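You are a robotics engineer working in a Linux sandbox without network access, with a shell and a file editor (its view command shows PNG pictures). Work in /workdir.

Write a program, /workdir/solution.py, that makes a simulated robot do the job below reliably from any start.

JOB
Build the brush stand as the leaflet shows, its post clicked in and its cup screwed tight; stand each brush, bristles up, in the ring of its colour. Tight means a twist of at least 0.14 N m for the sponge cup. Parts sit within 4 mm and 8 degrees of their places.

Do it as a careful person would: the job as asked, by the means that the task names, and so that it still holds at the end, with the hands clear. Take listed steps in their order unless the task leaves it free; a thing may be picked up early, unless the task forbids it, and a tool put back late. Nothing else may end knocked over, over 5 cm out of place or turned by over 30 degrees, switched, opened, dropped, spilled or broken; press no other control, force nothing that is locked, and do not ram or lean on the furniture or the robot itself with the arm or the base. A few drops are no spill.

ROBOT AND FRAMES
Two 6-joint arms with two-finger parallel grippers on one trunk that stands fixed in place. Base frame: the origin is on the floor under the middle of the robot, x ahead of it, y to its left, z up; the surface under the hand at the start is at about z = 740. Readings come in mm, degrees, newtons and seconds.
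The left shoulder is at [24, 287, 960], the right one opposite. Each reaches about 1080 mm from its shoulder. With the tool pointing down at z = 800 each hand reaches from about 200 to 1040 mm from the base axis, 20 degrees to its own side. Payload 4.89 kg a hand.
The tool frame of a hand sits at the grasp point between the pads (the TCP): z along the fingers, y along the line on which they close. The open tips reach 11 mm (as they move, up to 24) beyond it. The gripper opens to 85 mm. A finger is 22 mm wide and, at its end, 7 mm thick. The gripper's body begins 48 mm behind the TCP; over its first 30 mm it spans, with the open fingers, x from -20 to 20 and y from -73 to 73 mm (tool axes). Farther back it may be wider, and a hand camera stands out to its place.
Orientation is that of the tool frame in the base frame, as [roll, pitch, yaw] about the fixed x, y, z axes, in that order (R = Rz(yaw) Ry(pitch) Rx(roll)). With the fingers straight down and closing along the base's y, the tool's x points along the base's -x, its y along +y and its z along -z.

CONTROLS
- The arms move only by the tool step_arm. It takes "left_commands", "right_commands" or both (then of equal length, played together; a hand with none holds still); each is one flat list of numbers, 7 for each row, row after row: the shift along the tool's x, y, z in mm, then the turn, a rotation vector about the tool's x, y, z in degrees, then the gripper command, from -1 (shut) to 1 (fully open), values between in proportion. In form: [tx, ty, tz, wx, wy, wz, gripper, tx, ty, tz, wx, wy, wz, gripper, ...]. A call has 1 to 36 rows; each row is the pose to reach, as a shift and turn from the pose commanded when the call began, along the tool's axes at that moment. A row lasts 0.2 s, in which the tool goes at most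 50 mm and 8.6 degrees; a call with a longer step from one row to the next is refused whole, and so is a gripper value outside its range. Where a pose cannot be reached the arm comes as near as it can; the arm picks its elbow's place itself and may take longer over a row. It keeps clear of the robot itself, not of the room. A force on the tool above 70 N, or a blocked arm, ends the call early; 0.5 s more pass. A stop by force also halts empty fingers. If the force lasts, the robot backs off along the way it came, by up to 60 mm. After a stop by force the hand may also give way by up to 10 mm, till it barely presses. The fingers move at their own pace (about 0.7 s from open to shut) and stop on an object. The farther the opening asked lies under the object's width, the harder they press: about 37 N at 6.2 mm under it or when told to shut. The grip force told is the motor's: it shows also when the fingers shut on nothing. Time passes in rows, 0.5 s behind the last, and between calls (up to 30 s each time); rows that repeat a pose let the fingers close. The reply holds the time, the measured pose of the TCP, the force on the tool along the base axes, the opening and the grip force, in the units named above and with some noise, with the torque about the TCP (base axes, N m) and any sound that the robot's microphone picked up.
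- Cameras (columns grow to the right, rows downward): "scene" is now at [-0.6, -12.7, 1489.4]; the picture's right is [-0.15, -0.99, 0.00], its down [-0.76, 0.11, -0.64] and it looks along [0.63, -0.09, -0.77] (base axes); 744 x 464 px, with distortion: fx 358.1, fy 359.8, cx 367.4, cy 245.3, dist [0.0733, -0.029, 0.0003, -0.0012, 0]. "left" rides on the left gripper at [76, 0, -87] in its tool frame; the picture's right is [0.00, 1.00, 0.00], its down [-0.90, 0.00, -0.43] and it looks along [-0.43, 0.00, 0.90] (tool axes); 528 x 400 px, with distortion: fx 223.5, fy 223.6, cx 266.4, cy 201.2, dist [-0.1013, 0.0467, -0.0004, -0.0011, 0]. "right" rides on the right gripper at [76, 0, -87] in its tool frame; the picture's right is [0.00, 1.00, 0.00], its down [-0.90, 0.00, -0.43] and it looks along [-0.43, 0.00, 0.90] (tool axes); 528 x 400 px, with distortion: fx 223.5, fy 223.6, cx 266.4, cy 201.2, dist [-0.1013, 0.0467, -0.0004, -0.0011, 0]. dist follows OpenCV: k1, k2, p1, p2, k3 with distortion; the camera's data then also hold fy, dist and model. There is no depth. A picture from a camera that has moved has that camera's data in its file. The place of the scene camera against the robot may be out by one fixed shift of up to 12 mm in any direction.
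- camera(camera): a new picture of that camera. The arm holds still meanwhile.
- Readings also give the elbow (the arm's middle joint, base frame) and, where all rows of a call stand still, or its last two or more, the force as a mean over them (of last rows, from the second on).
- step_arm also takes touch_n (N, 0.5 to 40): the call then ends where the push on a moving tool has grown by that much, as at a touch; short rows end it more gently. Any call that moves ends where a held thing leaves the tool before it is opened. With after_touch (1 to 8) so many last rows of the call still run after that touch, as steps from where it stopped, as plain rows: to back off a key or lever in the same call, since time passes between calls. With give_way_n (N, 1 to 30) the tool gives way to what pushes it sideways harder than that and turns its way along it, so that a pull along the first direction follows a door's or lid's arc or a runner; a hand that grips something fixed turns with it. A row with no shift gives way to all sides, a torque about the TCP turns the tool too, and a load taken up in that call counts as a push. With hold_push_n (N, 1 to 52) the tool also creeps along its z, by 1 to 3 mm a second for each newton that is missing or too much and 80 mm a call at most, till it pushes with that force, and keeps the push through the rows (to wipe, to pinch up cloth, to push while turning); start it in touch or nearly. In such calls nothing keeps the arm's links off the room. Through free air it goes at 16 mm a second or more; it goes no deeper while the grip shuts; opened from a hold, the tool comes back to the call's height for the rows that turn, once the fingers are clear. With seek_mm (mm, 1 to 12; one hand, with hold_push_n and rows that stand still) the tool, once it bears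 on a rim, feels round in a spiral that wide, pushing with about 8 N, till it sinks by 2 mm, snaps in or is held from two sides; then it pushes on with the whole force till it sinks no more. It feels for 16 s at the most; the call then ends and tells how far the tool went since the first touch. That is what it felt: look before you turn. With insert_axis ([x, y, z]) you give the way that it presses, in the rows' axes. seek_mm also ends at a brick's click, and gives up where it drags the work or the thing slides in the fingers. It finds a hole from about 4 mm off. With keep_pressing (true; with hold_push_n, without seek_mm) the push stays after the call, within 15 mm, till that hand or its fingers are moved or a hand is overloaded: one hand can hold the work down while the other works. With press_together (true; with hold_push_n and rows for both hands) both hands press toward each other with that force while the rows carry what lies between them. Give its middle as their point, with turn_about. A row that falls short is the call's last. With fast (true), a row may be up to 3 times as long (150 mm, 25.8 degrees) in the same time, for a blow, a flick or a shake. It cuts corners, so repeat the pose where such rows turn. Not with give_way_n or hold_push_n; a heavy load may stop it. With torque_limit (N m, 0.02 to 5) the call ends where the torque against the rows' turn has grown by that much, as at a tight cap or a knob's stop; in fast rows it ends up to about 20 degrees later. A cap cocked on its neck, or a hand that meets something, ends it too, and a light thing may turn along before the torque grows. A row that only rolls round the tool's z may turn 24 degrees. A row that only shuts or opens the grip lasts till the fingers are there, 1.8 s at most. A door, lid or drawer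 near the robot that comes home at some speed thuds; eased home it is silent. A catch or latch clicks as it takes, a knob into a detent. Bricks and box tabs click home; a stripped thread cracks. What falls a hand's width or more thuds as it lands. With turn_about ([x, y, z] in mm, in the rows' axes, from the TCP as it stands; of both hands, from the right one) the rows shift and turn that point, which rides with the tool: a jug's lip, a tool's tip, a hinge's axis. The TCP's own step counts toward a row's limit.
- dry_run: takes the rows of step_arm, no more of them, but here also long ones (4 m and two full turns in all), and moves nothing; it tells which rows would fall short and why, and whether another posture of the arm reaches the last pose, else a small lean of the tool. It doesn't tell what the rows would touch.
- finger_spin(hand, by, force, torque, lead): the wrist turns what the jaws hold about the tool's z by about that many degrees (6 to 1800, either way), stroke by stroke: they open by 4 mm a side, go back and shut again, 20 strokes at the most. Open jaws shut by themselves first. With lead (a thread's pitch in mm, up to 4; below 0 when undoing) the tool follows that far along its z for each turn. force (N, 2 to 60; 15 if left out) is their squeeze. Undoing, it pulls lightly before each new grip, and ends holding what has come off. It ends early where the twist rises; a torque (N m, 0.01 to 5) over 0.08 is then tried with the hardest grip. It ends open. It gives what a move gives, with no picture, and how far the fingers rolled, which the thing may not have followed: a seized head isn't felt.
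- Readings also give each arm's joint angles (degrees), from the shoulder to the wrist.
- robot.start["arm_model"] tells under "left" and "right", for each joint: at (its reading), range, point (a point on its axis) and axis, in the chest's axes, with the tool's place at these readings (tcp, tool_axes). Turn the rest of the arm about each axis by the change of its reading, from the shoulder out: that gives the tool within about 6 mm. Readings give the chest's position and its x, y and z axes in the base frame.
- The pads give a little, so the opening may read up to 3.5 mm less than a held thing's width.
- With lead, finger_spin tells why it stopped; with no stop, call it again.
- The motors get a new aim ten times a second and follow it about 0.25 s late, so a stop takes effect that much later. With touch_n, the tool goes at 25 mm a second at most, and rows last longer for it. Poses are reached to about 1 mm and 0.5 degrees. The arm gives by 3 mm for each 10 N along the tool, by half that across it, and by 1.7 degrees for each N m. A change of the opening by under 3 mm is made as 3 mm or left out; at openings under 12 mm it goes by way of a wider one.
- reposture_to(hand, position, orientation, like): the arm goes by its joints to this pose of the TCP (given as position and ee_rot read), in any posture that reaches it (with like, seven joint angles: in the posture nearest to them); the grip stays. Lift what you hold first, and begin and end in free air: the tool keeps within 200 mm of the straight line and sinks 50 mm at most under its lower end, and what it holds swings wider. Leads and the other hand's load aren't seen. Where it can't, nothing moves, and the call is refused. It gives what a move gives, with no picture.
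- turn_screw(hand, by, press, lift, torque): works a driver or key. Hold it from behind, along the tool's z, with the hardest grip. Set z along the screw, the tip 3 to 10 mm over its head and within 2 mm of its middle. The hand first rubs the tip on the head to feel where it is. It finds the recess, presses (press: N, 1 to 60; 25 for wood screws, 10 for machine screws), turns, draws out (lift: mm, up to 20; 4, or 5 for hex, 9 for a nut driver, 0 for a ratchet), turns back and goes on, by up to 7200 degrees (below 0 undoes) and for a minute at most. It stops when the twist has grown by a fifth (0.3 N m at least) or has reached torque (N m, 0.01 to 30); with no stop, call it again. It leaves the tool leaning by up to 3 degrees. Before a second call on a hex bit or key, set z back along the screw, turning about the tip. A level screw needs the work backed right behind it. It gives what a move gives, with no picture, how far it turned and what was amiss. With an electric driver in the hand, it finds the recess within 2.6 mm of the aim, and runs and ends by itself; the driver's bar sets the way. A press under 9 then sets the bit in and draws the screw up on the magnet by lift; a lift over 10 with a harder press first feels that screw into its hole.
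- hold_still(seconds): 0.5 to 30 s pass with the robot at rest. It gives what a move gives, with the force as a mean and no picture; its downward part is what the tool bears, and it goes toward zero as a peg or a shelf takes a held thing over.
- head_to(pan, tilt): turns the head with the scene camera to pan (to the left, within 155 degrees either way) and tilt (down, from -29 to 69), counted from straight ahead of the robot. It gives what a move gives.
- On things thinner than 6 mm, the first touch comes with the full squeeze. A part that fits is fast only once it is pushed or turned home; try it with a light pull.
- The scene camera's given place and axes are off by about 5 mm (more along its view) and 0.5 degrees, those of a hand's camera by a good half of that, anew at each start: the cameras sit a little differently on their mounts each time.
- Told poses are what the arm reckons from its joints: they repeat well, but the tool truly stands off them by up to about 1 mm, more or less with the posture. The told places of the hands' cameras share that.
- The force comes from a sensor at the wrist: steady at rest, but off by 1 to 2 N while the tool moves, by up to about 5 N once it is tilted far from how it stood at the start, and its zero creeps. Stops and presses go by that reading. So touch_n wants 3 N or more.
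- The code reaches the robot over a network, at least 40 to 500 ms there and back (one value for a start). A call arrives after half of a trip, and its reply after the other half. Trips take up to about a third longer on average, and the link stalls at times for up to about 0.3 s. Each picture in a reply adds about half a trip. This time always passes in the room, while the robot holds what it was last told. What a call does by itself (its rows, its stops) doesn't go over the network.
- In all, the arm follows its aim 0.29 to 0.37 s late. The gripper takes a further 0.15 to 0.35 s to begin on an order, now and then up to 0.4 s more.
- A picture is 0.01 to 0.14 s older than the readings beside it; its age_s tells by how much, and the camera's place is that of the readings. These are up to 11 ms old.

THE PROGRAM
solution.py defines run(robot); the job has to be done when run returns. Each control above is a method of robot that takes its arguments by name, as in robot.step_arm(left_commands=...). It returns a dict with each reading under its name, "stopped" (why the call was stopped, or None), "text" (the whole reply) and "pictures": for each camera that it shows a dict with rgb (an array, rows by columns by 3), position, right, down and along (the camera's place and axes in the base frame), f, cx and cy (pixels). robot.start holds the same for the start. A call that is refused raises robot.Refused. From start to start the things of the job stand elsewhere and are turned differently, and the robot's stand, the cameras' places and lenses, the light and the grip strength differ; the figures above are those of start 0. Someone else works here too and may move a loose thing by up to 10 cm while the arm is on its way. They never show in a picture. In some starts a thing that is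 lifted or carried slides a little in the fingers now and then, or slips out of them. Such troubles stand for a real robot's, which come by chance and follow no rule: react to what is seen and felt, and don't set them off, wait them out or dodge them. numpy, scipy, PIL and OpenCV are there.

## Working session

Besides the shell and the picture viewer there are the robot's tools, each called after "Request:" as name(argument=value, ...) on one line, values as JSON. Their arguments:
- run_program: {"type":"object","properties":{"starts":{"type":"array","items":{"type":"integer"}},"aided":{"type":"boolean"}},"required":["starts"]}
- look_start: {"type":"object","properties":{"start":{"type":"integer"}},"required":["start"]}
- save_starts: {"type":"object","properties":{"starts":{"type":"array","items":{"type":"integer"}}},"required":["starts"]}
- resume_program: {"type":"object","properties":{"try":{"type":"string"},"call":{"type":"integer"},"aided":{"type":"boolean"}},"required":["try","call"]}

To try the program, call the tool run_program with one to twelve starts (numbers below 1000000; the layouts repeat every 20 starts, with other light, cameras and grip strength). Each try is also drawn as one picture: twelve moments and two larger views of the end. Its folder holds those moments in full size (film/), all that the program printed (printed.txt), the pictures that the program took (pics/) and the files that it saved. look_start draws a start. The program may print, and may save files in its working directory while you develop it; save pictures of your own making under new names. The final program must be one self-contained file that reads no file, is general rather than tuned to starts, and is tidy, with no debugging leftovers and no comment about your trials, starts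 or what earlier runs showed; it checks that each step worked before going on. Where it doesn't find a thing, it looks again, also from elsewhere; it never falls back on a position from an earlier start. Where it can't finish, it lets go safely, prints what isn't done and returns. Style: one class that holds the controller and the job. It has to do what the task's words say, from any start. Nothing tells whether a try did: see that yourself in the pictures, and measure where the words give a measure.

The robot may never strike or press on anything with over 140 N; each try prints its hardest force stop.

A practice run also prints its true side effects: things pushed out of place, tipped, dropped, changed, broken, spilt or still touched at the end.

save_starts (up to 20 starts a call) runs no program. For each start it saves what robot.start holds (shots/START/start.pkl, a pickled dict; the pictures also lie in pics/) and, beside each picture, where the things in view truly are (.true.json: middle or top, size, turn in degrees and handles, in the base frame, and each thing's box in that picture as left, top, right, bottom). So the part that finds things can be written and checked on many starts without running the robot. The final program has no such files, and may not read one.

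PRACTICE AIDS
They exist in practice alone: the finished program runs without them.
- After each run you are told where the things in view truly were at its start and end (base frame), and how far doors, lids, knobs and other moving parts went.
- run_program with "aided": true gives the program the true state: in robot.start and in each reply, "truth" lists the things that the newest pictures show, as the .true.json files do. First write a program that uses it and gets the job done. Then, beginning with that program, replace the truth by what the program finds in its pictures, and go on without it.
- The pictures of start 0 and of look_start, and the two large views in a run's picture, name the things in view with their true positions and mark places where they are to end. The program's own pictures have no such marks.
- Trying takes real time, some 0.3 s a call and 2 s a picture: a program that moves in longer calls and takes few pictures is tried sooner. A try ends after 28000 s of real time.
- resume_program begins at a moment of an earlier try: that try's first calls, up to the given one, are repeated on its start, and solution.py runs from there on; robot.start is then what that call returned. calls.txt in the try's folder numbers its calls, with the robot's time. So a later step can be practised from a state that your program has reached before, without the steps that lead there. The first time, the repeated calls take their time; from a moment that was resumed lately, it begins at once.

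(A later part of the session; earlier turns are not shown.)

```bash
cd /workdir && cat src/a_head.py
```

```text
"""Builds the brush stand and stands each brush in the ring of its colour.

Lengths are in mm, angles in degrees, forces in N. A pose is a 4 x 4 matrix in
the base frame. A thing's own frame has its origin in the middle of its
underside and z along its axis.
"""
from functools import lru_cache
from types import SimpleNamespace

import cv2
import numpy as np
from scipy.optimize import least_squares, linear_sum_assignment, minimize
from scipy.spatial.transform import Rotation

HANDS = ("left", "right")
OTHER = {"left": "right", "right": "left"}
SIDE = {"left": 1, "right": -1}
X, Y, Z = np.eye(3)
DOWN = np.diag([-1.0, 1.0, -1.0])

# The parts in the leaflet's order. Heights of each one's underside over the foot's: at its
# place, where it first meets the stand, and up to where it may come to a stop on its way in.
PARTS = {
    "post": (6.0, 22.0, 12.0), "black sleeve": (22.0, 127.5, 60.0), "disc": (58.0, 127.5, 64.0),
    "gold sleeve": (78.0, 127.5, 90.0), "cup": (118.5, 127.5, 124.0), "egg": (137.0, 146.0, 142.0),
}
BRUSH_HEIGHTS = (6.0, 64.5, 16.0)
BRUSH_ORDER = ("purple", "green", "yellow", "red", "teal", "pink", "white", "orange", "blue")
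# The post's tip meets the gripper's palm before this sleeve is down; it slides the rest.
SLIDE = {"black sleeve": 20.0}

# Brushes in the order of their rings, anticlockwise from the back:
# the handle's diameter and length, the whole length, the head's radius.
BRUSHES = {
    "purple": (16.0, 102, 159, 13.5), "yellow": (11.0, 100, 144, 4.5),
    "red": (14.5, 100, 163, 13.0), "teal": (11.0, 102, 149, 5.5),
    "pink": (16.0, 101, 173, 17.0), "white": (13.0, 103, 167, 10.0),
    "orange": (11.0, 97, 139, 4.5), "blue": (14.0, 103, 163, 11.0),
    "green": (11.0, 100, 139, 4.0),
}
RING_CIRCLE = 60.0
BLOCK_HOLES = [(x, y, 6.0) for x in (-75, 0, 75) for y in (-60, 0, 60)]

# Colours against the table's white: hue, its tolerance, then the ranges of
# chroma and of lightness, both as logarithms.
COLOURS = {
    "mint": (155, 40, 0.07, 0.45, -1.3, 9), "wood": (52, 28, 0.11, 0.42, -1.1, 9),
    "gold": (68, 20, 0.36, 9, -9, 9), "brass": (68, 26, 0.17, 9, -9, 9),
    "black": (0, 180, -9, 0.40, -9, -0.85), "white": (0, 180, -9, 0.24, -0.85, 9),
    "rose": (-20, 14, 0.33, 9, -1.1, 9), "crimson": (-10, 16, 0.42, 9, -9, 9),
    "purple": (-62, 24, 0.27, 9, -1.4, 9), "yellow": (72, 17, 0.40, 9, -1.3, 9),
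    "red": (-7, 13, 0.50, 9, -9, 9), "teal": (183, 24, 0.24, 9, -1.5, 9),
    "pink": (-22, 16, 0.20, 0.72, -1.0, 9), "orange": (36, 17, 0.40, 9, -1.3, 9),
    "blue": (240, 25, 0.28, 9, -1.5, 9), "green": (130, 28, 0.25, 9, -1.6, 9),
}

# Straight edges of the open gripper's outline, on its +y side (tool frame).
GRIPPER_EDGES = np.array([
    [[11.07, 46, 7.09], [11.07, 51, 7.09]], [[-3, 42.1, 9.49], [8, 42.1, 9.49]],
    [[-9.84, 42.11, -26], [-9.84, 42.11, 1]], [[16.88, 25, -54.5], [16.88, 33, -45.14]],
    [[11.45, 9, -49.5], [11.45, 14, -49.5]], [[12.86, 72.79, -42], [12.86, 72.02, -48]],
    [[8.23, 54.97, -13], [8.23, 54.98, -23]], [[8.39, 60, -32.5], [8.39, 64, -34.04]],
])
OPEN = 85.0
TABLE = 740.0
WRIST = 242.0
READY = 65.0
SEEN = 0.33


# ---------------------------------------------------------------- geometry

def turn(axis, degrees):
    return Rotation.from_rotvec(np.asarray(axis, float) * np.radians(degrees)).as_matrix()


def pose(place=(0, 0, 0), axes=None):
    matrix = np.eye(4)
    matrix[:3, 3] = place
    if axes is not None:
        matrix[:3, :3] = axes
    return matrix


def inverse(frame):
    return pose(-frame[:3, :3].T @ frame[:3, 3], frame[:3, :3].T)


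def carry(frame, points):
    return np.asarray(points, float) @ frame[:3, :3].T + frame[:3, 3]


def shifted(frame, by):
    return pose(frame[:3, 3] + by, frame[:3, :3])


def nudged(frame, change, about=(0, 0, 0)):
    """The pose after a shift and a turn about a point, all in its own axes."""
    axes = turn(change[3:], 1)
    return frame @ pose(np.asarray(change[:3]) + about - axes @ about, axes)


def wrap(degrees):
    return (degrees + 180.0) % 360.0 - 180.0


def yaw_of(frame):
    return np.degrees(np.arctan2(-frame[0, 1], frame[1, 1]))


def tilt_of(frame):
    return np.degrees(np.arccos(np.clip(frame[2, 2], -1, 1)))


def gap(one, other):
    return float(np.linalg.norm(one[:3, 3] - other[:3, 3]))


def raised(frame, height):
    return shifted(frame, (height - frame[2, 3]) * Z)


def backed_off(tool, by):
    return shifted(tool, -by * tool[:3, 2])


def tool_axes(yaw, lean=0.0, roll=0.0):
    """Fingers down; with a positive lean the camera's side of the hand is low."""
    return turn(Z, yaw) @ turn(Y, -lean) @ turn(X, roll) @ DOWN


def heading(hand, tool):
    """The direction in which the arm reaches out for a pose."""
    x, y, _ = carry(tool, -WRIST * Z) - (60, 420 * SIDE[hand], 0)
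    return np.degrees(np.arctan2(y, x) + SIDE[hand] * np.arcsin(133 / max(np.hypot(x, y), 133)))


def tool_angles(hand, tool, wrist=0.0):
    """Yaw, lean and roll; the yaw is the one that turns the wrist by about `wrist`."""
    yaw, pitch, roll = Rotation.from_matrix(tool[:3, :3] @ DOWN).as_euler("ZYX", degrees=True)
    middle = heading(hand, tool) + wrist
    return np.array([middle + wrap(yaw - middle), -pitch, roll])


def straight_path(hand, start, target, step, swing, wrist=0.0):
    """Poses along a line, gentle at both ends, that keep the wrist within its range."""
    first = tool_angles(hand, start, wrist)
    change = tool_angles(hand, target) - first
    if abs(wrap(change[0])) < 10:
        change[0] = wrap(change[0])
    count = int(np.ceil(max(gap(start, target) / step, np.linalg.norm(change) / swing, 1)))
    shares = np.append((np.arange(count) + 0.5) / count, 1.0)
    return [pose(start[:3, 3] + share * (target - start)[:3, 3],
                 tool_axes(*(first + share * change))) for share in shares]


def facing(point, distance, yaw, lean):
    """The tool's pose in which its camera has a free view of a point."""
    axes = tool_axes(yaw, lean)
    return pose(point - axes @ (76 - 0.17 * distance, 0, distance - 87), axes)


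CAMERA_MOUNT = pose((76, 0, -87), np.array([[0, 1, 0], [-0.9026, 0, -0.4305],
                                            [-0.4305, 0, 0.9026]]).T)


# ------------------------------------------------------------------ shapes

def lathe(profile, grow=0.0, at=(0, 0), sides=24):
    """Points on a round body, given as (height, radius) pairs."""
    heights, radii = np.array(profile, float).T
    if len(heights) > 1:
        heights[[0, -1]] += (-grow, grow)
    angle = np.linspace(0, 2 * np.pi, sides, endpoint=False)
    return np.vstack([np.column_stack([at[0] + (r + grow) * np.cos(angle),
                                       at[1] + (r + grow) * np.sin(angle),
                                       np.full(sides, z)]) for z, r in zip(heights, radii)])


def brick(low, high, grow=0.0):
    return np.array([(x, y, z) for x in (low[0] - grow, high[0] + grow)
                     for y in (low[1] - grow, high[1] + grow)
                     for z in (low[2] - grow, high[2] + grow)], float)


def plate(height, grow=0.0):
    """The outline that foot and disc share: round, with a flat at the front."""
    points = lathe([(0, 86), (height, 86)], grow, sides=72)
    points[:, 0] = np.maximum(points[:, 0], -78 - grow)
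    return points


def piece(colour, shape, *size, weight=1.0, band=3.5, **more):
    """A convex part of a thing in one colour, and the band round it that is not."""
    return SimpleNamespace(colour=colour, weight=weight, points=shape(*size, **more),
                           halo=shape(*size, grow=band, **more))


def ring_place(colour):
    return turn(Z, 40 * list(BRUSHES).index(colour)) @ (RING_CIRCLE * X)


def make_shapes():
    """For each thing: its pieces as seen, its bulk as stacked cylinders, the width and height
    of its grip, its tilts when lying, and the turn after which it is alike again."""
    def thing(pieces, bulk=(), width=0.0, grip=0.0, tilts=(), alike=15, leans=(0,)):
        points = np.vstack([one.points for one in pieces])
        skin = [lathe([(z, radius) for z in np.linspace(low, high, 2 + int(high - low) // 15)],
                      sides=8 + int(radius) // 2) for low, high, radius in bulk]
        return SimpleNamespace(pieces=pieces, points=points, bulk=bulk, width=width, grip=grip,
                               skin=np.vstack(skin or [points]), tilts=tilts, alike=alike,
                               leans=leans, length=np.vstack(skin or [points])[:, 2].max())

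    def box(colour, low, high):
        return thing([piece(colour, brick, low, high, band=8)], alike=180)

    def rings(colour_of, height, extra, **more):
        return [piece(colour_of(colour), lathe, [(height, size[0] / 2 + extra)],
                      at=ring_place(colour), **more) for colour, size in BRUSHES.items()]

    egg = [(0, 8.5), (6, 15.6), (16, 19.4), (28, 18.7), (42, 12.4), (54, 3.5)]
    shapes = {
        "table": box("white", (-2000, -2000, -50), (2000, 2000, 0)),
        "leaflet": box("white", (0, -260, -20), (150, 260, 335)),
        "board": box("laden wood", (-140, -105, 0), (140, 105, 16)),
        "block": box("crimson", (-104.5, -87.5, 0), (104.5, 87.5, 36)),
        "foot": thing([piece("mint", plate, 22)] + rings(lambda _: "hollow", 22, 3.3, weight=0.06),
                      [(0, 22, 86)], alike=360),
        "post": thing([piece("gold", brick, (-4.5, -7, 0), (4.5, 7, 107)),
                       piece("brass", lathe, [(111, 2.5), (121, 2.5)], weight=0.2, band=2.5)],
                      [(0, 109, 7), (109, 121, 2.5)], 14, 96, (90,), 180),
        "black sleeve": thing([piece("black", lathe, [(0, 13.5), (36, 13.5)])],
                              [(0, 36, 13.5)], 27, 31, (90,)),
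        "disc": thing([piece("black", plate, 6.5, weight=0.5)]
                      + rings(lambda colour: colour, 6.5, 8.4, weight=0.2, band=7),
                      [(0, 6.5, 86), (6.5, 20, 16)], 32, 21.5, (), 360),
        "gold sleeve": thing([piece("gold", lathe, [(0, 13.5), (40, 13.5)])],
                             [(0, 40, 13.5)], 27, 28, (90,)),
        "cup": thing([piece("gold", lathe, [(0, 14), (17, 20.3), (27, 20.3)])],
                     [(0, 14, 14), (14, 27, 20.5)], 41, 23, (69,)),
        "egg": thing([piece("rose", lathe, egg)], [(0, 5, 14), (5, 36, 19.5), (36, 54, 13)],
                     39, 26, (77, 95, 114)),
    }
    for colour, (width, handle, length, head) in BRUSHES.items():
        radius, neck, waist = width / 2, min(132, length - 10), 0.75 * head
        shapes[colour] = thing(
            [piece(colour, lathe, [(0, 0.72 * radius), (72, radius), (handle, 0.95 * radius)]),
             piece("brass", lathe, [(handle, radius), (neck, waist)], weight=0.4),
             piece("black", lathe, [(neck, waist), ((neck + length) / 2, 0.9 * head)], weight=0.4)],
            [(0, 116, radius), (116, neck + 4, max(radius, waist)), (neck + 4, length, head)],
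            width, 92, (88,), leans=(45, 35, 55, 25, 0))
    return shapes


SHAPES = make_shapes()


def knuckle_depth(opening):
    """Where the fingers' joints lie along the tool's z."""
    return np.sqrt(57.5 ** 2 - (opening / 2 - 5.7) ** 2) - 77.5


def tip_depth(opening):
    return knuckle_depth(opening) + 44.5


def gripper_parts(opening):
    """The gripper as convex prisms: an outline in y and z, and half a thickness."""
    pad, joint = opening / 2, knuckle_depth(opening)
    crank = np.interp(opening, (0, 45, 85), (-65, -77, -89))
    side = [
        ([(pad, joint + 7), (pad, joint + 44.5), (pad + 7, joint + 44.5), (pad + 13, joint + 34),
          (pad + 14, joint + 7)], 11),
        ([(pad + 1, joint + 7), (pad + 14, joint + 7), (pad + 32, joint - 2),
          (pad + 30, joint - 12), (pad + 1, joint - 6)], 13.5),
        ([(pad + 1, joint + 3), (pad + 14, joint - 2), (20, -80), (6, -75)], 19.5),
        ([(pad + 19, joint - 4), (pad + 32, joint - 3), (70, crank), (54, crank)], 13.5),
    ]
    mirrored = [([(-y, z) for y, z in outline], half) for outline, half in side]
    body = [([(-20, -48), (20, -48), (38, -64), (-38, -64)], 20),
            ([(-22, -62), (22, -62), (38, -80), (-38, -80)], 32)]
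    return side + mirrored + body


@lru_cache(maxsize=None)
def gripper_balls(opening):
    """The hand, its camera and the wrist as balls: x, y, z, radius."""
    balls = [(82, 0, -98, 24), (62, 0, -125, 14), (0, 0, -WRIST, 65)]
    balls += [(0, 0, z, 42) for z in (-110, -140, -170, -200)]
    for outline, half in gripper_parts(opening):
        for start, end in zip(outline, outline[1:] + outline[:1]):
            steps = int(np.hypot(*np.subtract(end, start)) / 8) + 1
            balls += [(x, y, z, 0) for y, z in np.linspace(start, end, steps, endpoint=False)
                      for x in np.linspace(-half, half, 2 + int(half / 6))]
    return np.array(balls, float)


def arm_balls(hand, tool, opening):
    """The hand and the joints of the wrist, as balls in the base frame."""
    balls = gripper_balls(round(opening))
    across = turn(Z, heading(hand, tool)) @ Y
    ahead = np.cross(tool[:3, 2], across)
    joint = carry(tool, -WRIST * Z) - 100 * ahead / np.linalg.norm(ahead)
    return np.vstack([np.column_stack([carry(tool, balls[:, :3]), balls[:, 3]])]
                     + [np.append(joint + SIDE[hand] * out * across, 62) for out in (0, 65, 130)])


def distance_to(name, frame, points):
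    """How far points lie outside a thing; negative inside it."""
    def outside(*beyond):
        beyond = np.array(beyond)
        return np.linalg.norm(np.maximum(beyond, 0), axis=0) + np.minimum(beyond.max(0), 0)

    shape, local = SHAPES[name], carry(inverse(frame), points)
    if not shape.bulk:
        return outside(*np.maximum(shape.skin.min(0) - local, local - shape.skin.max(0)).T)
    out, up = np.hypot(local[:, 0], local[:, 1]), local[:, 2]
    return np.min([outside(out - radius, np.maximum(low - up, up - high))
                   for low, high, radius in shape.bulk], 0)


def room_for(balls, things):
    """The least distance of some balls from each thing that is within 20 mm."""
    rooms = [20.0]
    for name, frame in things.items():
        skin, reach = carry(frame, SHAPES[name].skin), balls[:, 3:] + 20
        near = balls[((balls[:, :3] > skin.min(0) - reach)
                      & (balls[:, :3] < skin.max(0) + reach)).all(1)]
        if len(near):
            rooms.append((distance_to(name, frame, near[:, :3]) - near[:, 3]).min())
    return np.array(rooms)


def crowding(hand, tools, opening, things):
    """A cost for passing close to things with the hand at these poses."""
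    rooms = room_for(np.vstack([arm_balls(hand, tool, opening) for tool in tools]), things)
    return np.exp(-rooms / 3).sum() if rooms.min() > 0.8 else np.inf


def grasp_depth(name, frame, lean):
    """How far beyond the TCP a thing is held, so that the fingers stay off what it rests on."""
    shape = SHAPES[name]
    tool = frame @ pose(shape.grip * Z, tool_axes(0, lean))
    lowest = carry(tool, [(x, 0, tip_depth(shape.width)) for x in (-11, 11)])[:, 2].min()
    floor = carry(frame, shape.points)[:, 2].min()
    return max(15.0 if name in BRUSHES else 10.0, (lowest - floor - 2.0) / min(tool[2, 2], -0.1))


def ways_to_hold(hand, name, frame, yaws, lean, depth, things):
    """The free ways for a hand to come to a thing at a pose, and to leave with it or without."""
    shape, ways = SHAPES[name], []
    others = {other: at for other, at in things.items() if other != name}
    for yaw in yaws:
        tool = backed_off(frame @ pose(shape.grip * Z, tool_axes(yaw, lean)), depth)
        wrist = abs(wrap(tool_angles(hand, tool)[0] - heading(hand, tool)))
        if wrist > 160 or tool[2, 2] > -0.3:
            continue
        shut = [shifted(tool, up * Z) for up in (20, 40, 65, 90, 120)]
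        apart = [backed_off(tool, by) for by in (0, 20, 40)]
        apart += [shifted(backed_off(tool, READY), up * Z) for up in (0, 30, 60)]
        cost = 0.0005 * wrist + crowding(hand, shut, shape.width, others)
        if cost < np.inf:
            more, opening = min((crowding(hand, apart, opening, {**others, name: frame}), opening)
                                for opening in (shape.width + 12, shape.width + 24))
            if more < np.inf:
                ways.append(SimpleNamespace(cost=cost + more, yaw=yaw, tool=tool, opening=opening,
                                            grasp=inverse(frame) @ tool, in_reach=None))
    return ways


def between_pads(name, held):
    """A thing's pose in the tool frame once the pads have centred and squared it."""
    grip = SHAPES[name].grip * Z
    axes = turn(X, np.degrees(np.arcsin(held[1, 2])) * np.sign(held[2, 2])) @ held[:3, :3]
    return pose(carry(held, grip) * (1, 0, 1) - axes @ grip, axes)
```

```bash
cd /workdir && cat src/b_see.py
```

```text
# ------------------------------------------------------------------ seeing

def project(view, points):
    local = (np.asarray(points, float) - view.frame[:3, 3]) @ view.frame[:3, :3]
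    depth = np.maximum(local[..., 2], 5.0)
    x, y = local[..., 0] / depth, local[..., 1] / depth
    k1, k2, p1, p2 = view.dist[:4]
    square = np.minimum(x * x + y * y, 2.5)
    scale = 1 + square * (k1 + k2 * square + 2 * (p1 * y + p2 * x) / np.maximum(square, 1e-9))
    bent = np.stack([x * scale + p2 * square, y * scale + p1 * square], -1)
    return (bent * view.focal + view.centre).astype(np.float32)


def sample(image, pixels):
    """Values at a 2-D array of pixel places; zero outside the picture."""
    return cv2.remap(image, pixels.astype(np.float32), None, cv2.INTER_LINEAR)


def ground(middle, reach, step, height):
    """A level grid of points round a place."""
    x, y = np.meshgrid(np.arange(-reach[0], reach[0], step) + middle[0],
                       np.arange(-reach[1], reach[1], step) + middle[1], indexing="ij")
    return np.stack([x, y, np.full_like(x, height)], -1)


def without(view, bodies):
    """The view with what lies behind some convex bodies marked as unseen."""
    hidden = np.zeros(view.seen.shape, np.uint8)
    for points in bodies:
        if carry(inverse(view.frame), points)[:, 2].min() > 5:
            hull = cv2.convexHull(np.clip(project(view, points), -3000, 3000))
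            cv2.fillConvexPoly(hidden, hull.round().astype(np.int32), 1)
    seen = view.seen * (1 - cv2.dilate(hidden, np.ones((3, 3), np.uint8)))
    return SimpleNamespace(**{**vars(view), "seen": seen, "sums": {}})


def make_view(picture, mount_error=np.zeros(6), hands=()):
    """A picture with its camera; `hands` are (pose, opening) pairs that hide the scene."""
    left, _, right = np.linalg.svd(np.array([picture[k] for k in ("right", "down", "along")]).T)
    view = SimpleNamespace(
        frame=nudged(pose(picture["position"], left @ right), mount_error),
        focal=np.array([picture["f"], picture.get("fy", picture["f"])]),
        centre=np.array([picture["cx"], picture["cy"]]), dist=picture.get("dist", np.zeros(5)),
        rgb=cv2.GaussianBlur(picture["rgb"].astype(np.float32), (0, 0), 0.6),
        seen=np.ones(picture["rgb"].shape[:2], np.float32), maps={})
    table = sample(view.rgb, project(view, ground((560, 0), (260, 650), 8.0, TABLE))).reshape(-1, 3)
    pale = table[(table.min(1) > 0.74 * table.max(1)) & (table.min(1) > 70)]
    if len(pale) < 30:
        pale = view.rgb[::4, ::4].reshape(-1, 3)
    view.white = np.median(pale[pale.sum(1) >= np.percentile(pale.sum(1), 55)], 0)
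    level = np.log((view.rgb + 4) / (view.white + 4))
    warm, yellow = level[..., 0] - level[..., 1], level[..., 1] - level[..., 2]
    view.hue, view.chroma = np.degrees(np.arctan2(yellow, warm)), np.hypot(warm, yellow)
    view.light = level.mean(2)
    return without(view, [carry(tool, [(x, y, z) for y, z in outline for x in (-half, half)])
                          for tool, opening in hands for outline, half in gripper_parts(opening)])


def colour_map(view, colour):
    """How much each pixel has of a colour, from 0 to 1."""
    def above(value, limit, blur):
        return np.clip(0.5 + (value - limit) / blur, 0, 1)

    if colour not in view.maps:
        if colour == "hollow":
            around = cv2.morphologyEx(view.light, cv2.MORPH_CLOSE, np.ones((35, 35), np.uint8))
            share = above(around - view.light, 0.2, 0.2)
        elif colour == "laden wood":
            share = np.max([colour_map(view, one) for one in ("wood", "black", "gold")], 0)
        else:
            hue, spread, dull, vivid, dark, bright = COLOURS[colour]
            share = (above(view.chroma, dull, 0.5 * abs(dull) if dull < 0.25 else 0.12)
                     * above(vivid, view.chroma, 0.12)
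                     * above(view.light, dark, 0.3) * above(bright, view.light, 0.3))
            if spread < 180:
                share = share * above(spread, abs(wrap(view.hue - hue)), 10)
        view.maps[colour] = share.astype(np.float32)
    return view.maps[colour]


def covered(view, colour, points):
    """The amount of a colour and the visible area within the outline of some points."""
    if colour not in view.sums:
        both = np.dstack([colour_map(view, colour) * view.seen, view.seen])
        view.sums[colour] = np.cumsum(both, 1) - both / 2
    hull = cv2.convexHull(project(view, points))[:, 0]
    hull = np.roll(hull, -hull[:, 1].argmin(), 0)
    last = hull[:, 1].argmax()
    down, up = hull[:last + 1], np.vstack([hull[:1], hull[:last - 1:-1]])
    step = (hull[last, 1] - hull[0, 1]) / 24
    rows = hull[0, 1] + step * (np.arange(24) + 0.5)
    ends = np.empty((2, 24, 2), np.float32)
    ends[0, :, 0] = np.interp(rows, down[:, 1], down[:, 0])
    ends[1, :, 0] = np.interp(rows, up[:, 1], up[:, 0])
    ends[..., 0] = np.clip(ends[..., 0], 0, view.seen.shape[1] - 1)
    ends[..., 1] = rows
    sums = sample(view.sums[colour], ends)
    return abs((sums[0] - sums[1]).sum(0)) * step


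def likeness(views, name, frame):
    """How well a thing at a pose explains the pictures: near 1 if well, near 0 if not."""
    total = weights = 0.0
    for one in SHAPES[name].pieces:
        points, halo = carry(frame, one.points), carry(frame, one.halo)
        inside, band = np.zeros(2), np.zeros(2)
        for view in views:
            if (points[0] - view.frame[:3, 3]) @ view.frame[:3, 2] > 20:
                within = covered(view, one.colour, points)
                inside += within
                band += covered(view, one.colour, halo) - within
        weight = one.weight * inside[1] / (inside[1] + 15)
        total += weight * (inside[0] / (inside[1] + 15) - band[0] / (band[1] + 5))
        weights += weight
    return total / max(weights, 0.5)


def find_edges(view, pixels, normals, reach, colour=None):
    """The strongest step along each normal, and whether it is a clear one."""
    offsets = np.arange(-reach - 1, reach + 1.01, 0.25)
    lines = pixels[:, None] + offsets[:, None] * normals[:, None]
    shades = sample(view.rgb, lines)
    steps = np.linalg.norm(shades[:, 8:] - shades[:, :-8], axis=2)
    merit, offsets = steps / (steps.max(1, keepdims=True) + 10), offsets[4:-4]
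    if colour:
        share = sample(colour_map(view, colour), lines)
        merit = merit + 1.5 * (share[:, :-8] - share[:, 8:])
    best = (merit - 0.3 * (offsets / reach) ** 2).argmax(1)
    near = steps * (abs(offsets - offsets[best][:, None]) < 1.3)
    peak = np.clip(near - 0.7 * near.max(1, keepdims=True), 0, None) + 1e-9
    found = (peak * offsets).sum(1) / peak.sum(1)
    clear = (near.max(1) > 14) & (sample(view.seen, lines[:, ::2]).min(1) > 0.5)
    return pixels + found[:, None] * normals, clear


def outline_edges(view, name, frame, reach):
    """Points of a thing's outline (own frame) with the edges seen next to them."""
    matches = []
    for one in SHAPES[name].pieces:
        pixels = project(view, carry(frame, one.points))
        order = cv2.convexHull(pixels, returnPoints=False)[:, 0]
        order = np.append(order, order[0])
        sides = np.diff(pixels[order], axis=0)
        walked = np.append(0, np.cumsum(np.linalg.norm(sides, axis=1) + 1e-6))
        stops = np.linspace(0, walked[-1], int(np.clip(walked[-1] / 4, 8, 70)), endpoint=False)
        side = np.searchsorted(walked, stops, "right") - 1
        points = np.column_stack([np.interp(stops, walked, c) for c in one.points[order].T])
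        normals = sides[side, ::-1] * (1, -1) / np.diff(walked)[side, None]
        edges, clear = find_edges(view, project(view, carry(frame, points)), normals, reach,
                                  one.colour)
        matches.append((points[clear], normals[clear], edges[clear]))
    return [np.vstack(column) for column in zip(*matches)]


def refine(views, name, place, spread, reaches=(4, 2.5, 2)):
    """Fits place(values) to the edges seen; `spread` says how far each value may stray."""
    values = np.zeros(len(spread))
    for reach in reaches:
        matches = [outline_edges(view, name, place(values), reach) for view in views]

        def misfit(trial):
            frame = place(trial)
            off = np.concatenate([((project(view, carry(frame, points)) - edges) * normals).sum(1)
                                  for view, (points, normals, edges) in zip(views, matches)])
            scale = 0.25 * reach
            robust = np.sign(off) * np.sqrt(np.log1p((off / scale) ** 2)) * scale
            return np.append(robust, trial / spread)

        steps = 0.03 * np.eye(len(values))
        values = least_squares(misfit, values, max_nfev=12, jac=lambda at: np.column_stack(
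            [(misfit(at + step) - misfit(at - step)) / 0.06 for step in steps])).x
    return place(values)


def climb(views, name, place, steps):
    """Searches round place(0) for the pose with the best likeness."""
    start = np.vstack([np.zeros(len(steps)), np.diag(steps)])
    best = minimize(lambda values: -likeness(views, name, place(values)), start[0],
                    method="Nelder-Mead",
                    options={"initial_simplex": start, "xatol": 0.3, "fatol": 0.004, "maxfev": 130})
    return -best.fun, place(best.x)


def middle_of(name):
    return Z * SHAPES[name].length / 2


def level_moves(name, frame):
    """place(x, y, yaw, z, roll, pitch): a thing moved in the base frame, about its middle."""
    middle = carry(frame, middle_of(name))

    def place(values):
        x, y, yaw, z, roll, pitch = np.append(values, np.zeros(6 - len(values)))
        return nudged(pose(middle), np.array([x, y, z, roll, pitch, yaw])) @ shifted(frame, -middle)
    return place


def resting(name, spot, floor, yaw=0.0, tilt=0.0):
    """The pose of a thing whose middle is over a spot and that touches the floor."""
    axes = turn(Z, yaw) @ turn(Y, tilt)
    lowest = (SHAPES[name].points @ axes[2]).min() if tilt else 0.0
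    return pose(np.append(spot[:2] - (axes @ middle_of(name))[:2], floor - lowest), axes)


def yaws_of(name, tilt):
    return range(0, (360 if tilt else SHAPES[name].alike) - 5, 12)


def fit_resting(views, name, spot, floor, tilt=0.0):
    """The likeness and pose of a thing that rests near a spot, standing or lying."""
    yaws = yaws_of(name, tilt)
    turns = len(yaws) > 1
    for _ in range(1 + turns):
        frame = max((resting(name, spot, floor, yaw, tilt) for yaw in yaws),
                    key=lambda trial: likeness(views, name, trial))
        score, frame = climb(views, name, level_moves(name, frame), (5, 5, 6)[:2 + turns])
        spot = carry(frame, middle_of(name))
    return score, frame


def patches(views, name, tilt, height, middle, reach):
    """Spots where the pictures, seen from above, agree on a thing's colour and outline."""
    main = SHAPES[name].pieces[0]
    width = np.ptp(main.points, axis=0)[:2].min()
    step = max(2.0, width / 35)
    grid = ground(middle, reach, step, height)
    share = seen = merit = 0.0
    for view in views:
        pixels = project(view, grid)
        seen = seen + sample(view.seen, pixels)
        share = share + sample(colour_map(view, main.colour) * view.seen, pixels)
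    share = (share / (seen + 0.3)).astype(np.float32)
    for yaw in yaws_of(name, tilt):
        outline = carry(resting(name, np.zeros(2), 0, yaw, tilt), main.points)[:, 1::-1] / step
        half = int(abs(outline).max()) + 7
        inside = np.zeros((2 * half + 1,) * 2, np.float32)
        cv2.fillConvexPoly(inside, cv2.convexHull((outline + half).round().astype(np.int32)), 1)
        band = cv2.dilate(inside, cv2.getStructuringElement(cv2.MORPH_ELLIPSE, (11, 11))) - inside
        merit = np.maximum(merit, cv2.filter2D(share, -1, inside / inside.sum() - band / band.sum(),
                                               borderType=cv2.BORDER_CONSTANT))
    window = np.ones((2 * int(max(width, 30) / step / 2) + 1,) * 2, np.uint8)
    peaks = np.argwhere((merit == cv2.dilate(merit, window)) & (merit > max(0.12, merit.max() / 3)))
    return [grid[i, j] for i, j in sorted(peaks, key=lambda at: -merit[at[0], at[1]])[:4]]


def mount_error(picture):
    """How a hand camera sits on its mount, from the open gripper's outline in its picture.

    Also gives the share of that outline which was found in place."""
    view = make_view(picture)
    grey = view.rgb.mean(2)
    along = np.linspace(0, 1, 8)[:, None, None]
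    points = (GRIPPER_EDGES[:, 0] * (1 - along) + GRIPPER_EDGES[:, 1] * along).reshape(-1, 3)
    runs = np.tile(GRIPPER_EDGES[:, 1] - GRIPPER_EDGES[:, 0], (len(along), 1))
    points, runs = np.vstack([points, points * (1, -1, 1)]), np.vstack([runs, runs * (-1, 1, -1)])

    def pixels(error, shift=0.0):
        view.frame = nudged(CAMERA_MOUNT, error)
        return project(view, points + shift)

    error = np.zeros(6)
    normals = (pixels(error, 0.05 * runs) - pixels(error))[:, ::-1] * (1, -1)
    normals /= np.linalg.norm(normals, axis=1, keepdims=True)
    shifts = np.mgrid[-7:7.1:0.7, -7:7.1:0.7, -12:12.1:1].reshape(3, -1).T
    trials = pixels(error, -(shifts @ CAMERA_MOUNT[:3, :3].T)[:, None])
    contrast = sample(grey, trials + 2 * normals) - sample(grey, trials - 2 * normals)
    error[:3] = shifts[np.clip(contrast, -20, 60).sum(1).argmax()]
    view.maps["dark"] = np.clip(1 - grey / view.white.mean(), 0, 1)
    for reach in (3, 2, 2):
        edges, clear = find_edges(view, pixels(error), normals, reach, "dark")

        def misfit(trial):
            off = ((pixels(trial) - edges) * normals).sum(1) * clear
            return np.append(off / 0.3, trial / (4, 4, 8, 0.35, 0.35, 0.35))

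        error = least_squares(misfit, error, loss="cauchy", jac=lambda at: np.column_stack(
            [(misfit(at + step) - misfit(at - step)) / 0.04 for step in 0.02 * np.eye(6)])).x
    return error, np.mean(clear & (abs(misfit(error)[:-6]) < 1.5))
```

```bash
cd /workdir && cat src/c_class.py && cat dev/wrap.py && cat dev/off.py dev/show.py
```

```text
# ------------------------------------------------------------------- robot

class BrushStand:
    """The controller and the job. A step that fails raises RuntimeError."""

    def __init__(self, robot):
        self.robot = robot
        self.state = dict(robot.start)
        self.openings = dict.fromkeys(HANDS, OPEN)
        self.mounts = {camera: np.zeros(6) for camera in HANDS + ("scene",)}
        self.poses = {"table": pose(TABLE * Z)}
        self.held = dict.fromkeys(HANDS)
        self.done = []

    # Moving

    def call(self, control, **arguments):
        reply = getattr(self.robot, control)(**arguments)
        self.state.update(reply)
        return reply

    def tool(self, hand):
        axes = Rotation.from_euler("xyz", self.state[hand + "_ee_rot"], degrees=True).as_matrix()
        return pose(self.state[hand + "_position"], axes)

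    def path(self, hand, target, step, swing):
        wrist = SIDE[hand] * self.state[hand + "_joint angles"][-1]
        return straight_path(hand, self.tool(hand), target, step, swing, wrist / 2)

    def commands(self, hand, origin, poses):
        rows = []
        for frame in poses:
            step = inverse(origin) @ frame
            rows += [*step[:3, 3], *Rotation.from_matrix(step[:3, :3]).as_rotvec(degrees=True),
                     2 * self.openings[hand] / OPEN - 1]
        return {hand + "_commands": [float(value) for value in rows]}

    def play(self, hand, origin, poses, **options):
        """Runs one call of rows; tells whether it came through without a stop."""
        reply = self.call("step_arm", **self.commands(hand, origin, poses), **options)
        if self.held[hand] and not self.still_holds(hand):
            raise RuntimeError(f"the {self.held[hand].name} left the fingers")
        return not reply["stopped"]

    def move(self, hand, target, step=45.0, **options):
        """Moves in a straight line; tells whether the hand came through without a stop."""
        origin, poses = self.tool(hand), self.path(hand, target, step, 7.4) + [target]
        while poses:
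            turned = [np.trace(origin[:3, :3].T @ frame[:3, :3]) < 1 for frame in poses[:36]]
            count = (turned + [True]).index(True)
            if not self.play(hand, origin, poses[:count], **options):
                return False
            origin, poses = poses[count - 1], poses[count:]
        return True

    def go(self, hand, target, step=45.0):
        """Moves through free air."""
        if not np.allclose(self.tool(hand), target, atol=(0.02, 0.02, 0.02, 2.0)):
            if not self.move(hand, target, step) or gap(self.tool(hand), target) > 10:
                raise RuntimeError(f"the {hand} hand was held up")

    def settle(self, hand, target):
        for _ in range(3):
            if np.allclose(self.tool(hand), target, atol=(0.004, 0.004, 0.004, 0.3), rtol=0):
                return
            self.move(hand, target, 10)

    def nudge(self, hand, up):
        """Shifts the commanded pose up or down."""
        tool = self.tool(hand)
        self.play(hand, tool, [shifted(tool, up * Z)] * 3)

    def travel(self, hand, target):
        """Goes up, across and down, as high as the things on the way require."""
        start, held = self.tool(hand), self.held[hand]
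        lowest = max(start[2, 3], target[2, 3])
        for height in np.arange(lowest, max(lowest + 1, 1150), 20):
            tools = straight_path(hand, raised(start, height), raised(target, height), 20, 10)
            balls = [arm_balls(hand, tool, self.openings[hand]) for tool in tools]
            if held:
                balls += [np.pad(carry(tool @ held.frame, SHAPES[held.name].skin), ((0, 0), (0, 1)))
                          for tool in tools]
            if room_for(np.vstack(balls), self.poses).min() > 17:
                break
        for corner in (raised(start, height), raised(target, height), target):
            self.go(hand, corner)

    def can_reach(self, hand, *targets):
        origin = self.tool(hand)
        poses = self.path(hand, raised(targets[0], max(origin[2, 3], targets[0][2, 3])), 250, 60)
        reply = self.robot.dry_run(**self.commands(hand, origin, poses + list(targets)))
        return "fall short" not in reply["text"]

    def grip(self, hand, opening):
        self.openings[hand] = min(opening, OPEN)
        tool = self.tool(hand)
        self.play(hand, tool, [tool] * 2)

    def still_holds(self, hand):
        name = self.held[hand].name
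        if name == "egg":
            return self.state[hand + "_grasp_force"] > 0.8
        return abs(self.state[hand + "_opening"] - SHAPES[name].width) < 4.5

    def press(self, hand, force, **options):
        """Pushes the held thing straight down, then takes the push off again."""
        tool = self.tool(hand)
        if options:
            options["insert_axis"] = [float(value) for value in -tool[2, :3]]
        self.play(hand, tool, [tool] * 3, hold_push_n=force, **options)
        self.nudge(hand, 0.3 * force)

    def park(self, hand):
        """Takes a hand to its own side, from where it looks at the stand."""
        spot = self.poses["foot"][:3, 3] + (-30, SIDE[hand] * 400, 280)
        target = pose(spot, tool_axes(-SIDE[hand] * 85, 25))
        if gap(self.tool(hand), target) > 30:
            self.travel(hand, target)

    # Looking

    def view(self, camera, picture):
        hands = [(self.tool(hand), self.state[hand + "_opening"]) for hand in HANDS]
        return make_view(picture, self.mounts[camera], hands)

    def look(self, camera):
        return self.view(camera, self.call("camera", camera=camera)["pictures"][camera])

    def look_from(self, hand, targets):
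        """Views from those of some poses that the hand can reach."""
        views = []
        for target in targets:
            if crowding(hand, [target], OPEN, self.poses) < 0.02 and self.can_reach(hand, target):
                self.travel(hand, target)
                views.append(self.look(hand))
        return views

    def free_of(self, views, names):
        """The views with what these things and the held ones hide marked as unseen."""
        things = [(name, self.poses[name]) for name in names]
        things += [(held.name, self.tool(hand) @ held.frame)
                   for hand, held in self.held.items() if held]
        bodies = [carry(frame, one.points) for name, frame in things for one in SHAPES[name].pieces]
        return [without(view, bodies) for view in views]

    def calibrate(self, hand):
        """Finds how the hand's camera sits, with the pale table behind the open fingers."""
        picture, best = self.robot.start["pictures"][hand], 0.0
        for shift in ((-80, 80 * SIDE[hand], 30), (-60, 80 * SIDE[hand], 0), None):
            error, share = mount_error(picture)
            if share > best:
                self.mounts[hand], best = error, share
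            if best > 0.7 or not shift:
                return
            self.move(hand, shifted(self.tool(hand), shift))
            picture = self.call("camera", camera=hand)["pictures"][hand]

    def floor(self, spot):
        """The height of what a thing would rest on at a spot."""
        height = TABLE
        for name in ("board", "block", "foot") + ("disc",) * ("disc" in self.done):
            if name in self.poses:
                frame = self.poses[name]
                if distance_to(name, frame, [(spot[0], spot[1], frame[2, 3] + 3)])[0] < 6:
                    height = frame[2, 3] + SHAPES[name].pieces[0].points[:, 2].max()
        return height

    def sightings(self, views, name, middle, reach):
        """Where a thing may be: (likeness, name, pose) for each patch of its colour."""
        shape, found = SHAPES[name], []
        loose = bool(shape.width)
        for tilt in (0,) * (name not in BRUSHES) + shape.tilts:
            height = TABLE + ((16 if tilt else 26) if loose else shape.length / 2)
            for spot in patches(views, name, tilt, height, middle, reach):
                floor = self.floor(spot) if loose else TABLE
                sunk = 12 if name == "post" and not tilt else 0
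                found.append(fit_resting(views, name, spot, floor - sunk, tilt))
        return [(score, name, frame) for score, frame in found if score > SEEN]

    def search(self, views, names, middle, reach):
        """Finds things in pictures, each at a place of its own; gives those not found."""
        missing = list(names)
        found = [one for name in names for one in self.sightings(views, name, middle, reach)]
        for _, name, frame in sorted(found, key=lambda one: -one[0]):
            centre = [carry(frame, middle_of(name))]
            taken = [other for other in list(PARTS) + list(BRUSHES)
                     if other in self.poses and distance_to(other, self.poses[other], centre) < 3]
            if name in missing and not taken:
                missing.remove(name)
                self.poses[name] = frame
        return missing

    def sweep(self, hand, spot):
        """Views from above, all round a spot."""
        self.grip(hand, OPEN)
        return self.look_from(hand, [pose((spot[0] + x, spot[1] + y, 990), tool_axes(0)) for x, y in (
            (-130, -110), (0, -110), (0, 110), (-130, 110))])

    def find(self, hand, names, middle):
        """Looks for things round a place, and then farther out."""
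        for name in names:
            self.poses.pop(name, None)
        for shift in ((0, 0), (-150, 250), (-150, -250), (150, -200), (150, 200)):
            if names and (views := self.sweep(hand, middle[:2] + shift)):
                names = self.search(self.free_of(views, self.done), names, middle[:2] + shift,
                                    (300, 280))
        if names:
            raise RuntimeError("not found: " + ", ".join(names))

    def measure(self, name, views):
        """Fits a resting thing anew; False if the last of the views doesn't show it there."""
        frame = self.poses[name]
        turns = SHAPES[name].alike > 15 or tilt_of(frame) > 20
        score, near = climb(views[-1:], name, level_moves(name, frame), (3, 3, 3)[:2 + turns])
        if score < SEEN:
            return False
        if gap(near, frame) > 5:
            frame = near
            del views[:-1]
        self.poses[name] = refine(views, name, level_moves(name, frame), (5, 5, 5)[:2 + turns])
        return True

    def locate(self, name, views):
        """Finds the foot, the board or the block exactly, near where it was seen."""
        if not views or self.search(views, [name], self.poses[name][:2, 3], (220, 220)):
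            raise RuntimeError(f"the {name} is not where it was")
        self.poses[name] = refine(views, name, level_moves(name, self.poses[name]), (5, 5, 5))

    def overview(self):
        """Finds the foot, the board and the block roughly, with the head's camera."""
        view = self.view("scene", self.robot.start["pictures"]["scene"])
        for pan in (0, 20, -20, None):
            if not self.search([view], ["foot"], (580, 0), (300, 600)):
                if not self.search([view], ["board", "block"], self.poses["foot"][:2, 3], (230, 450)):
                    return
            if pan is None:
                raise RuntimeError("the foot, the board or the block is not in view")
            for hand in HANDS:
                self.go(hand, pose((450, SIDE[hand] * 560, 1080), tool_axes(0)))
            self.call("head_to", pan=pan, tilt=50)
            view = self.look("scene")

    def find_foot(self, hand):
        top = carry(self.poses["foot"], 22 * Z)
        self.locate("foot", self.look_from(hand, [facing(top, 290, yaw, 10) for yaw in (-40, 20)]))

    def find_brushes(self, hand):
        """Finds the block, and which brush stands in which of its holes."""
        top = carry(self.poses["block"], 60 * Z)
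        views = self.look_from(hand, [facing(top, 300, yaw, 25) for yaw in (-20, 35, 80)])
        self.locate("block", views)
        holes = [pose(hole) for hole in carry(self.poses["block"], BLOCK_HOLES)]
        scores = np.array([[likeness(views, name, hole) for hole in holes] for name in BRUSHES])
        for name, hole in zip(BRUSHES, linear_sum_assignment(-scores)[1]):
            self.poses[name] = holes[hole]

    def find_parts(self, hand):
        middle = self.poses["board"][:3, 3]
        views = self.sweep(hand, middle)
        self.locate("board", views)
        self.find(hand, self.search(views, list(PARTS), middle, (300, 280)), middle)

    def survey(self):
        for hand in HANDS:
            self.calibrate(hand)
        self.overview()
        self.poses["leaflet"] = pose(self.poses["foot"][:3, 3] + 160 * X, turn(Y, 35))
        self.park("left")
        self.find_brushes("right")
        self.park("right")
        self.find_foot("left")
        self.poses["leaflet"] = self.poses["foot"] @ pose(168 * X, turn(Y, 35))
        self.find_parts("left")

    def run(self):
        self.survey()


def run(robot):
    BrushStand(robot).run()

# ---- development wrapper
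import pickle as _pk, time as _time, traceback as _tb, os as _os
np.set_printoptions(precision=1, suppress=True, linewidth=200)
_TN = {'post': 'gold post', 'disc': 'guide disc', 'cup': 'sponge cup', 'egg': 'blending egg', 'foot': 'marble foot', 'board': 'parts board', 'block': 'brush block'}
class Dev(BrushStand):
    def __init__(self, robot):
        super().__init__(robot); self.lf = open('log.txt', 'w'); self.n = 0; self.t0 = _time.time(); self.depth = 0; self.truth = {}; self.tag = ''
        self.note(robot.start)
    def note(self, r):
        for t in r.get('truth', []) or []: self.truth[t['name']] = (t, self.state['t'])
    def say(self, *a):
        print('%6.1f' % self.state['t'], ' ' * self.depth, *a, file=self.lf, flush=True)
    def call(self, control, **kw):
        r = super().call(control, **kw); self.note(r)
        ex = [l[:170] for l in r['text'].split('\n') if l.startswith(('heard', 'fingers', 'felt', 'seek', 'went'))]
        h = 'left' if 'left_commands' in kw or kw.get('hand') == 'left' else 'right'
        o = {k: v for k, v in kw.items() if 'commands' not in k and k != 'insert_axis'}
        if control != 'camera':
            S = self.state
            self.say('.', control[:4], h[0], np.array(S[h + '_position']), tool_angles(h, self.tool(h)), 'F', np.array(S[h + '_contact_force']), 'g', S[h + '_opening'], S[h + '_grasp_force'], o or '', (r['stopped'] or '')[:110], ex or '')
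            if 'seek_mm' in kw or control == 'finger_spin': self.say('   ', [l[:300] for l in r['text'].split('\n') if not l.startswith(('t:', 'left_', 'right_', 'chest', 'head'))])
        return r
    def view(self, camera, picture):
        self.n += 1
        _os.makedirs('v', exist_ok=True)
        pic = dict(picture); pic['rgb'] = cv2.imencode('.png', np.ascontiguousarray(picture['rgb']))[1]
        _pk.dump({'pic': pic, 'read': {k: v for k, v in self.state.items() if k not in ('pictures', 'text', 'arm_model')}, 'mount': self.mounts[camera], 'camera': camera, 'poses': dict(self.poses), 'done': list(self.done), 'tag': self.tag,
                  'held': {h: v and (v.name, v.frame) for h, v in self.held.items()}}, open('v/%03d.pkl' % self.n, 'wb'))
        self.say('* view', self.n, camera)
        return super().view(camera, picture)
    def err(self, name, frame=None):
        frame = self.poses.get(name) if frame is None else frame
        if frame is None: return 'none'
        t = [v for k, v in self.truth.items() if k == _TN.get(name, name) or (name in BRUSHES and k.startswith(name + ' '))]
        c = carry(frame, middle_of(name) + (4 * X if name in ('foot', 'disc') else 0))
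        out = '%s %s yaw %.1f tilt %.1f' % (name, c, yaw_of(frame), tilt_of(frame))
        if t: out += ' | err %s yaw %.1f tilt %s%s' % (c - t[0][0]['centre'], t[0][0]['yaw'] + 90, t[0][0]['tilt'], ' (old)' if self.state['t'] - t[0][1] > 3 else '')
        return out
def _trace(name):
    inner = getattr(BrushStand, name, None)
    if inner is None: return
    def outer(self, *a, **k):
        sa = [x for x in a if isinstance(x, (str, int, float)) or (isinstance(x, list) and x and isinstance(x[0], str))]
        old = self.tag; self.tag = name + ' ' + ' '.join(map(str, sa)); self.say('>', name, *sa); self.depth += 1; t = _time.process_time()
        try:
            r = inner(self, *a, **k)
        except Exception as e:
            self.depth -= 1; self.tag = old; self.say('!', name, repr(e)); raise
        self.depth -= 1; self.tag = old
        names = [x for x in sa if isinstance(x, str) and x in SHAPES] + [y for x in sa if isinstance(x, list) for y in x]
        if name in ('find_foot', 'check_stand'): names = ['foot'] + ['disc'] * ('disc' in self.done)
        if name == 'find_brushes': names = ['block']
        if name == 'check_grip' and self.held[a[0]]:
            h = self.held[a[0]]; self.say('  held', h.frame[:3, 3], h.frame[:3, 2] * 57.3, self.err(h.name, self.tool(a[0]) @ h.frame))
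        if name == 'sightings': self.say('  ', [(round(float(s), 2), np.round(carry(f, middle_of(n))).astype(int).tolist(), int(tilt_of(f))) for s, n, f in r]); return r
        if name == 'choose_grasp': self.say('  ', [(round(w.cost, 2), tool_angles(a[0], w.tool), w.opening) for w in r]); names = []; 
        self.say('<', name, r if isinstance(r, (bool, np.bool_, float, list)) else '', 'cpu %.1f' % (_time.process_time() - t), *[('\n' + ' ' * 12 if len(names) > 1 else '') + self.err(n) for n in names if n in self.poses])
        return r
    setattr(Dev, name, outer)
for _n in 'calibrate sightings search find measure find_foot locate find_brushes install pick choose_grasp insert check_grip check_stand click screw release in_place recover put_down inspect study'.split(): _trace(_n)
def _experiment(job): job.run()
def run(robot):
    global _lk
    job = Dev(robot)
    try: _experiment(job)
    except Exception:
        job.say(_tb.format_exc()); print(_tb.format_exc()[-400:])
    _pk.dump({k: getattr(job, k) for k in ('poses', 'done', 'mounts', 'openings')}, open('end.pkl', 'wb'))
    print('real %.0f cpu %.0f' % (_time.time() - job.t0, _time.process_time()))
import sys,pickle,json,time,glob,numpy as np,cv2
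np.set_printoptions(precision=2,suppress=True,linewidth=170)
exec(open('/workdir/src/a_head.py').read()+open('/workdir/src/b_see.py').read()+open('/workdir/src/c_class.py').read())
def toolpose(r,h): return pose(r[h+'_position'],Rotation.from_euler('xyz',r[h+'_ee_rot'],degrees=True).as_matrix())
def hands(r): return [(toolpose(r,h),r[h+'_opening']) for h in HANDS]
def draw(view,items,S=2,mask=True,crop=None):
    im=view.rgb.copy()
    if mask: im[...,2]+=60*(1-view.seen)
    im=cv2.resize(np.clip(im,0,255).astype(np.uint8),None,fx=S,fy=S,interpolation=cv2.INTER_CUBIC)
    for n,T in items:
        if n in('table','leaflet') or carry(inverse(view.frame),carry(T,SHAPES[n].points))[:,2].min()<10: continue
        for p in SHAPES[n].pieces:
            h=cv2.convexHull(project(view,carry(T,p.points)))
            cv2.polylines(im,[((np.clip(h,-3000,3000)+.5)*S*16-8).astype(np.int32)],True,(0,255,255),1,cv2.LINE_AA,4)
    if crop is not None:
        c=((project(view,crop[0])+.5)*S).astype(int); r=int(crop[1]*S); im=cv2.getRectSubPix(im,(2*r,2*r),(float(c[0]),float(c[1])))
    return im[::-1,::-1].copy() if view.rgb.shape[1]==528 else im
def sheet(ims,cols,f='pics/a.png'):
    h=max(i.shape[0] for i in ims);w=max(i.shape[1] for i in ims); W=np.zeros((h*((len(ims)+cols-1)//cols),w*cols,3),np.uint8)
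    for k,i in enumerate(ims): W[k//cols*h:k//cols*h+i.shape[0],k%cols*w:k%cols*w+i.shape[1]]=i
    cv2.imwrite('/workdir/'+f,W[...,::-1])
def label(im,t):
    cv2.putText(im,t,(3,14),0,.45,(0,0,0),3); cv2.putText(im,t,(3,14),0,.45,(255,255,0),1); return im
def load(run,n):
    d=pickle.load(open(glob.glob(f'/workdir/runs/{run}*')[0]+'/v/%03d.pkl'%n,'rb')); d['pic']['rgb']=cv2.imdecode(d['pic']['rgb'],1)
    v=make_view(d['pic'],d['mount'],hands(d['read'])); v.d=d; return v
def items(v):
    return list(v.d['poses'].items())+[(x[0],toolpose(v.d['read'],h)@x[1]) for h,x in v.d['held'].items() if x]
TN = {'post': 'gold post', 'disc': 'guide disc', 'cup': 'sponge cup', 'egg': 'blending egg', 'foot': 'marble foot', 'board': 'parts board', 'block': 'brush block'}
def true_of(T,name):
    return next((t for t in T if t['name']==TN.get(name,name) or (name in BRUSHES and t['name'].startswith(name+' '))),None)
def job_of(v):
    j=BrushStand(SimpleNamespace(start=v.d['read'])); j.poses=dict(v.d['poses']); j.done=list(v.d['done'])
    j.held={h:x and SimpleNamespace(name=x[0],frame=x[1]) for h,x in v.d['held'].items()}; return j
# show.py RUN SCALE COLS n n n  (negative scale: no overlay)
exec(open('/workdir/dev/off.py').read())
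S=float(sys.argv[2]); ims=[]
for a in sys.argv[4:]:
    run,n=(a.split(':') if ':' in a else (sys.argv[1],a)); v=load(run,int(n))
    ims.append(label(draw(v,items(v) if S>0 else [],S=abs(S),mask=S>0),f"{run}:{n} {v.d['tag']}"))
sheet(ims,int(sys.argv[3]))
```

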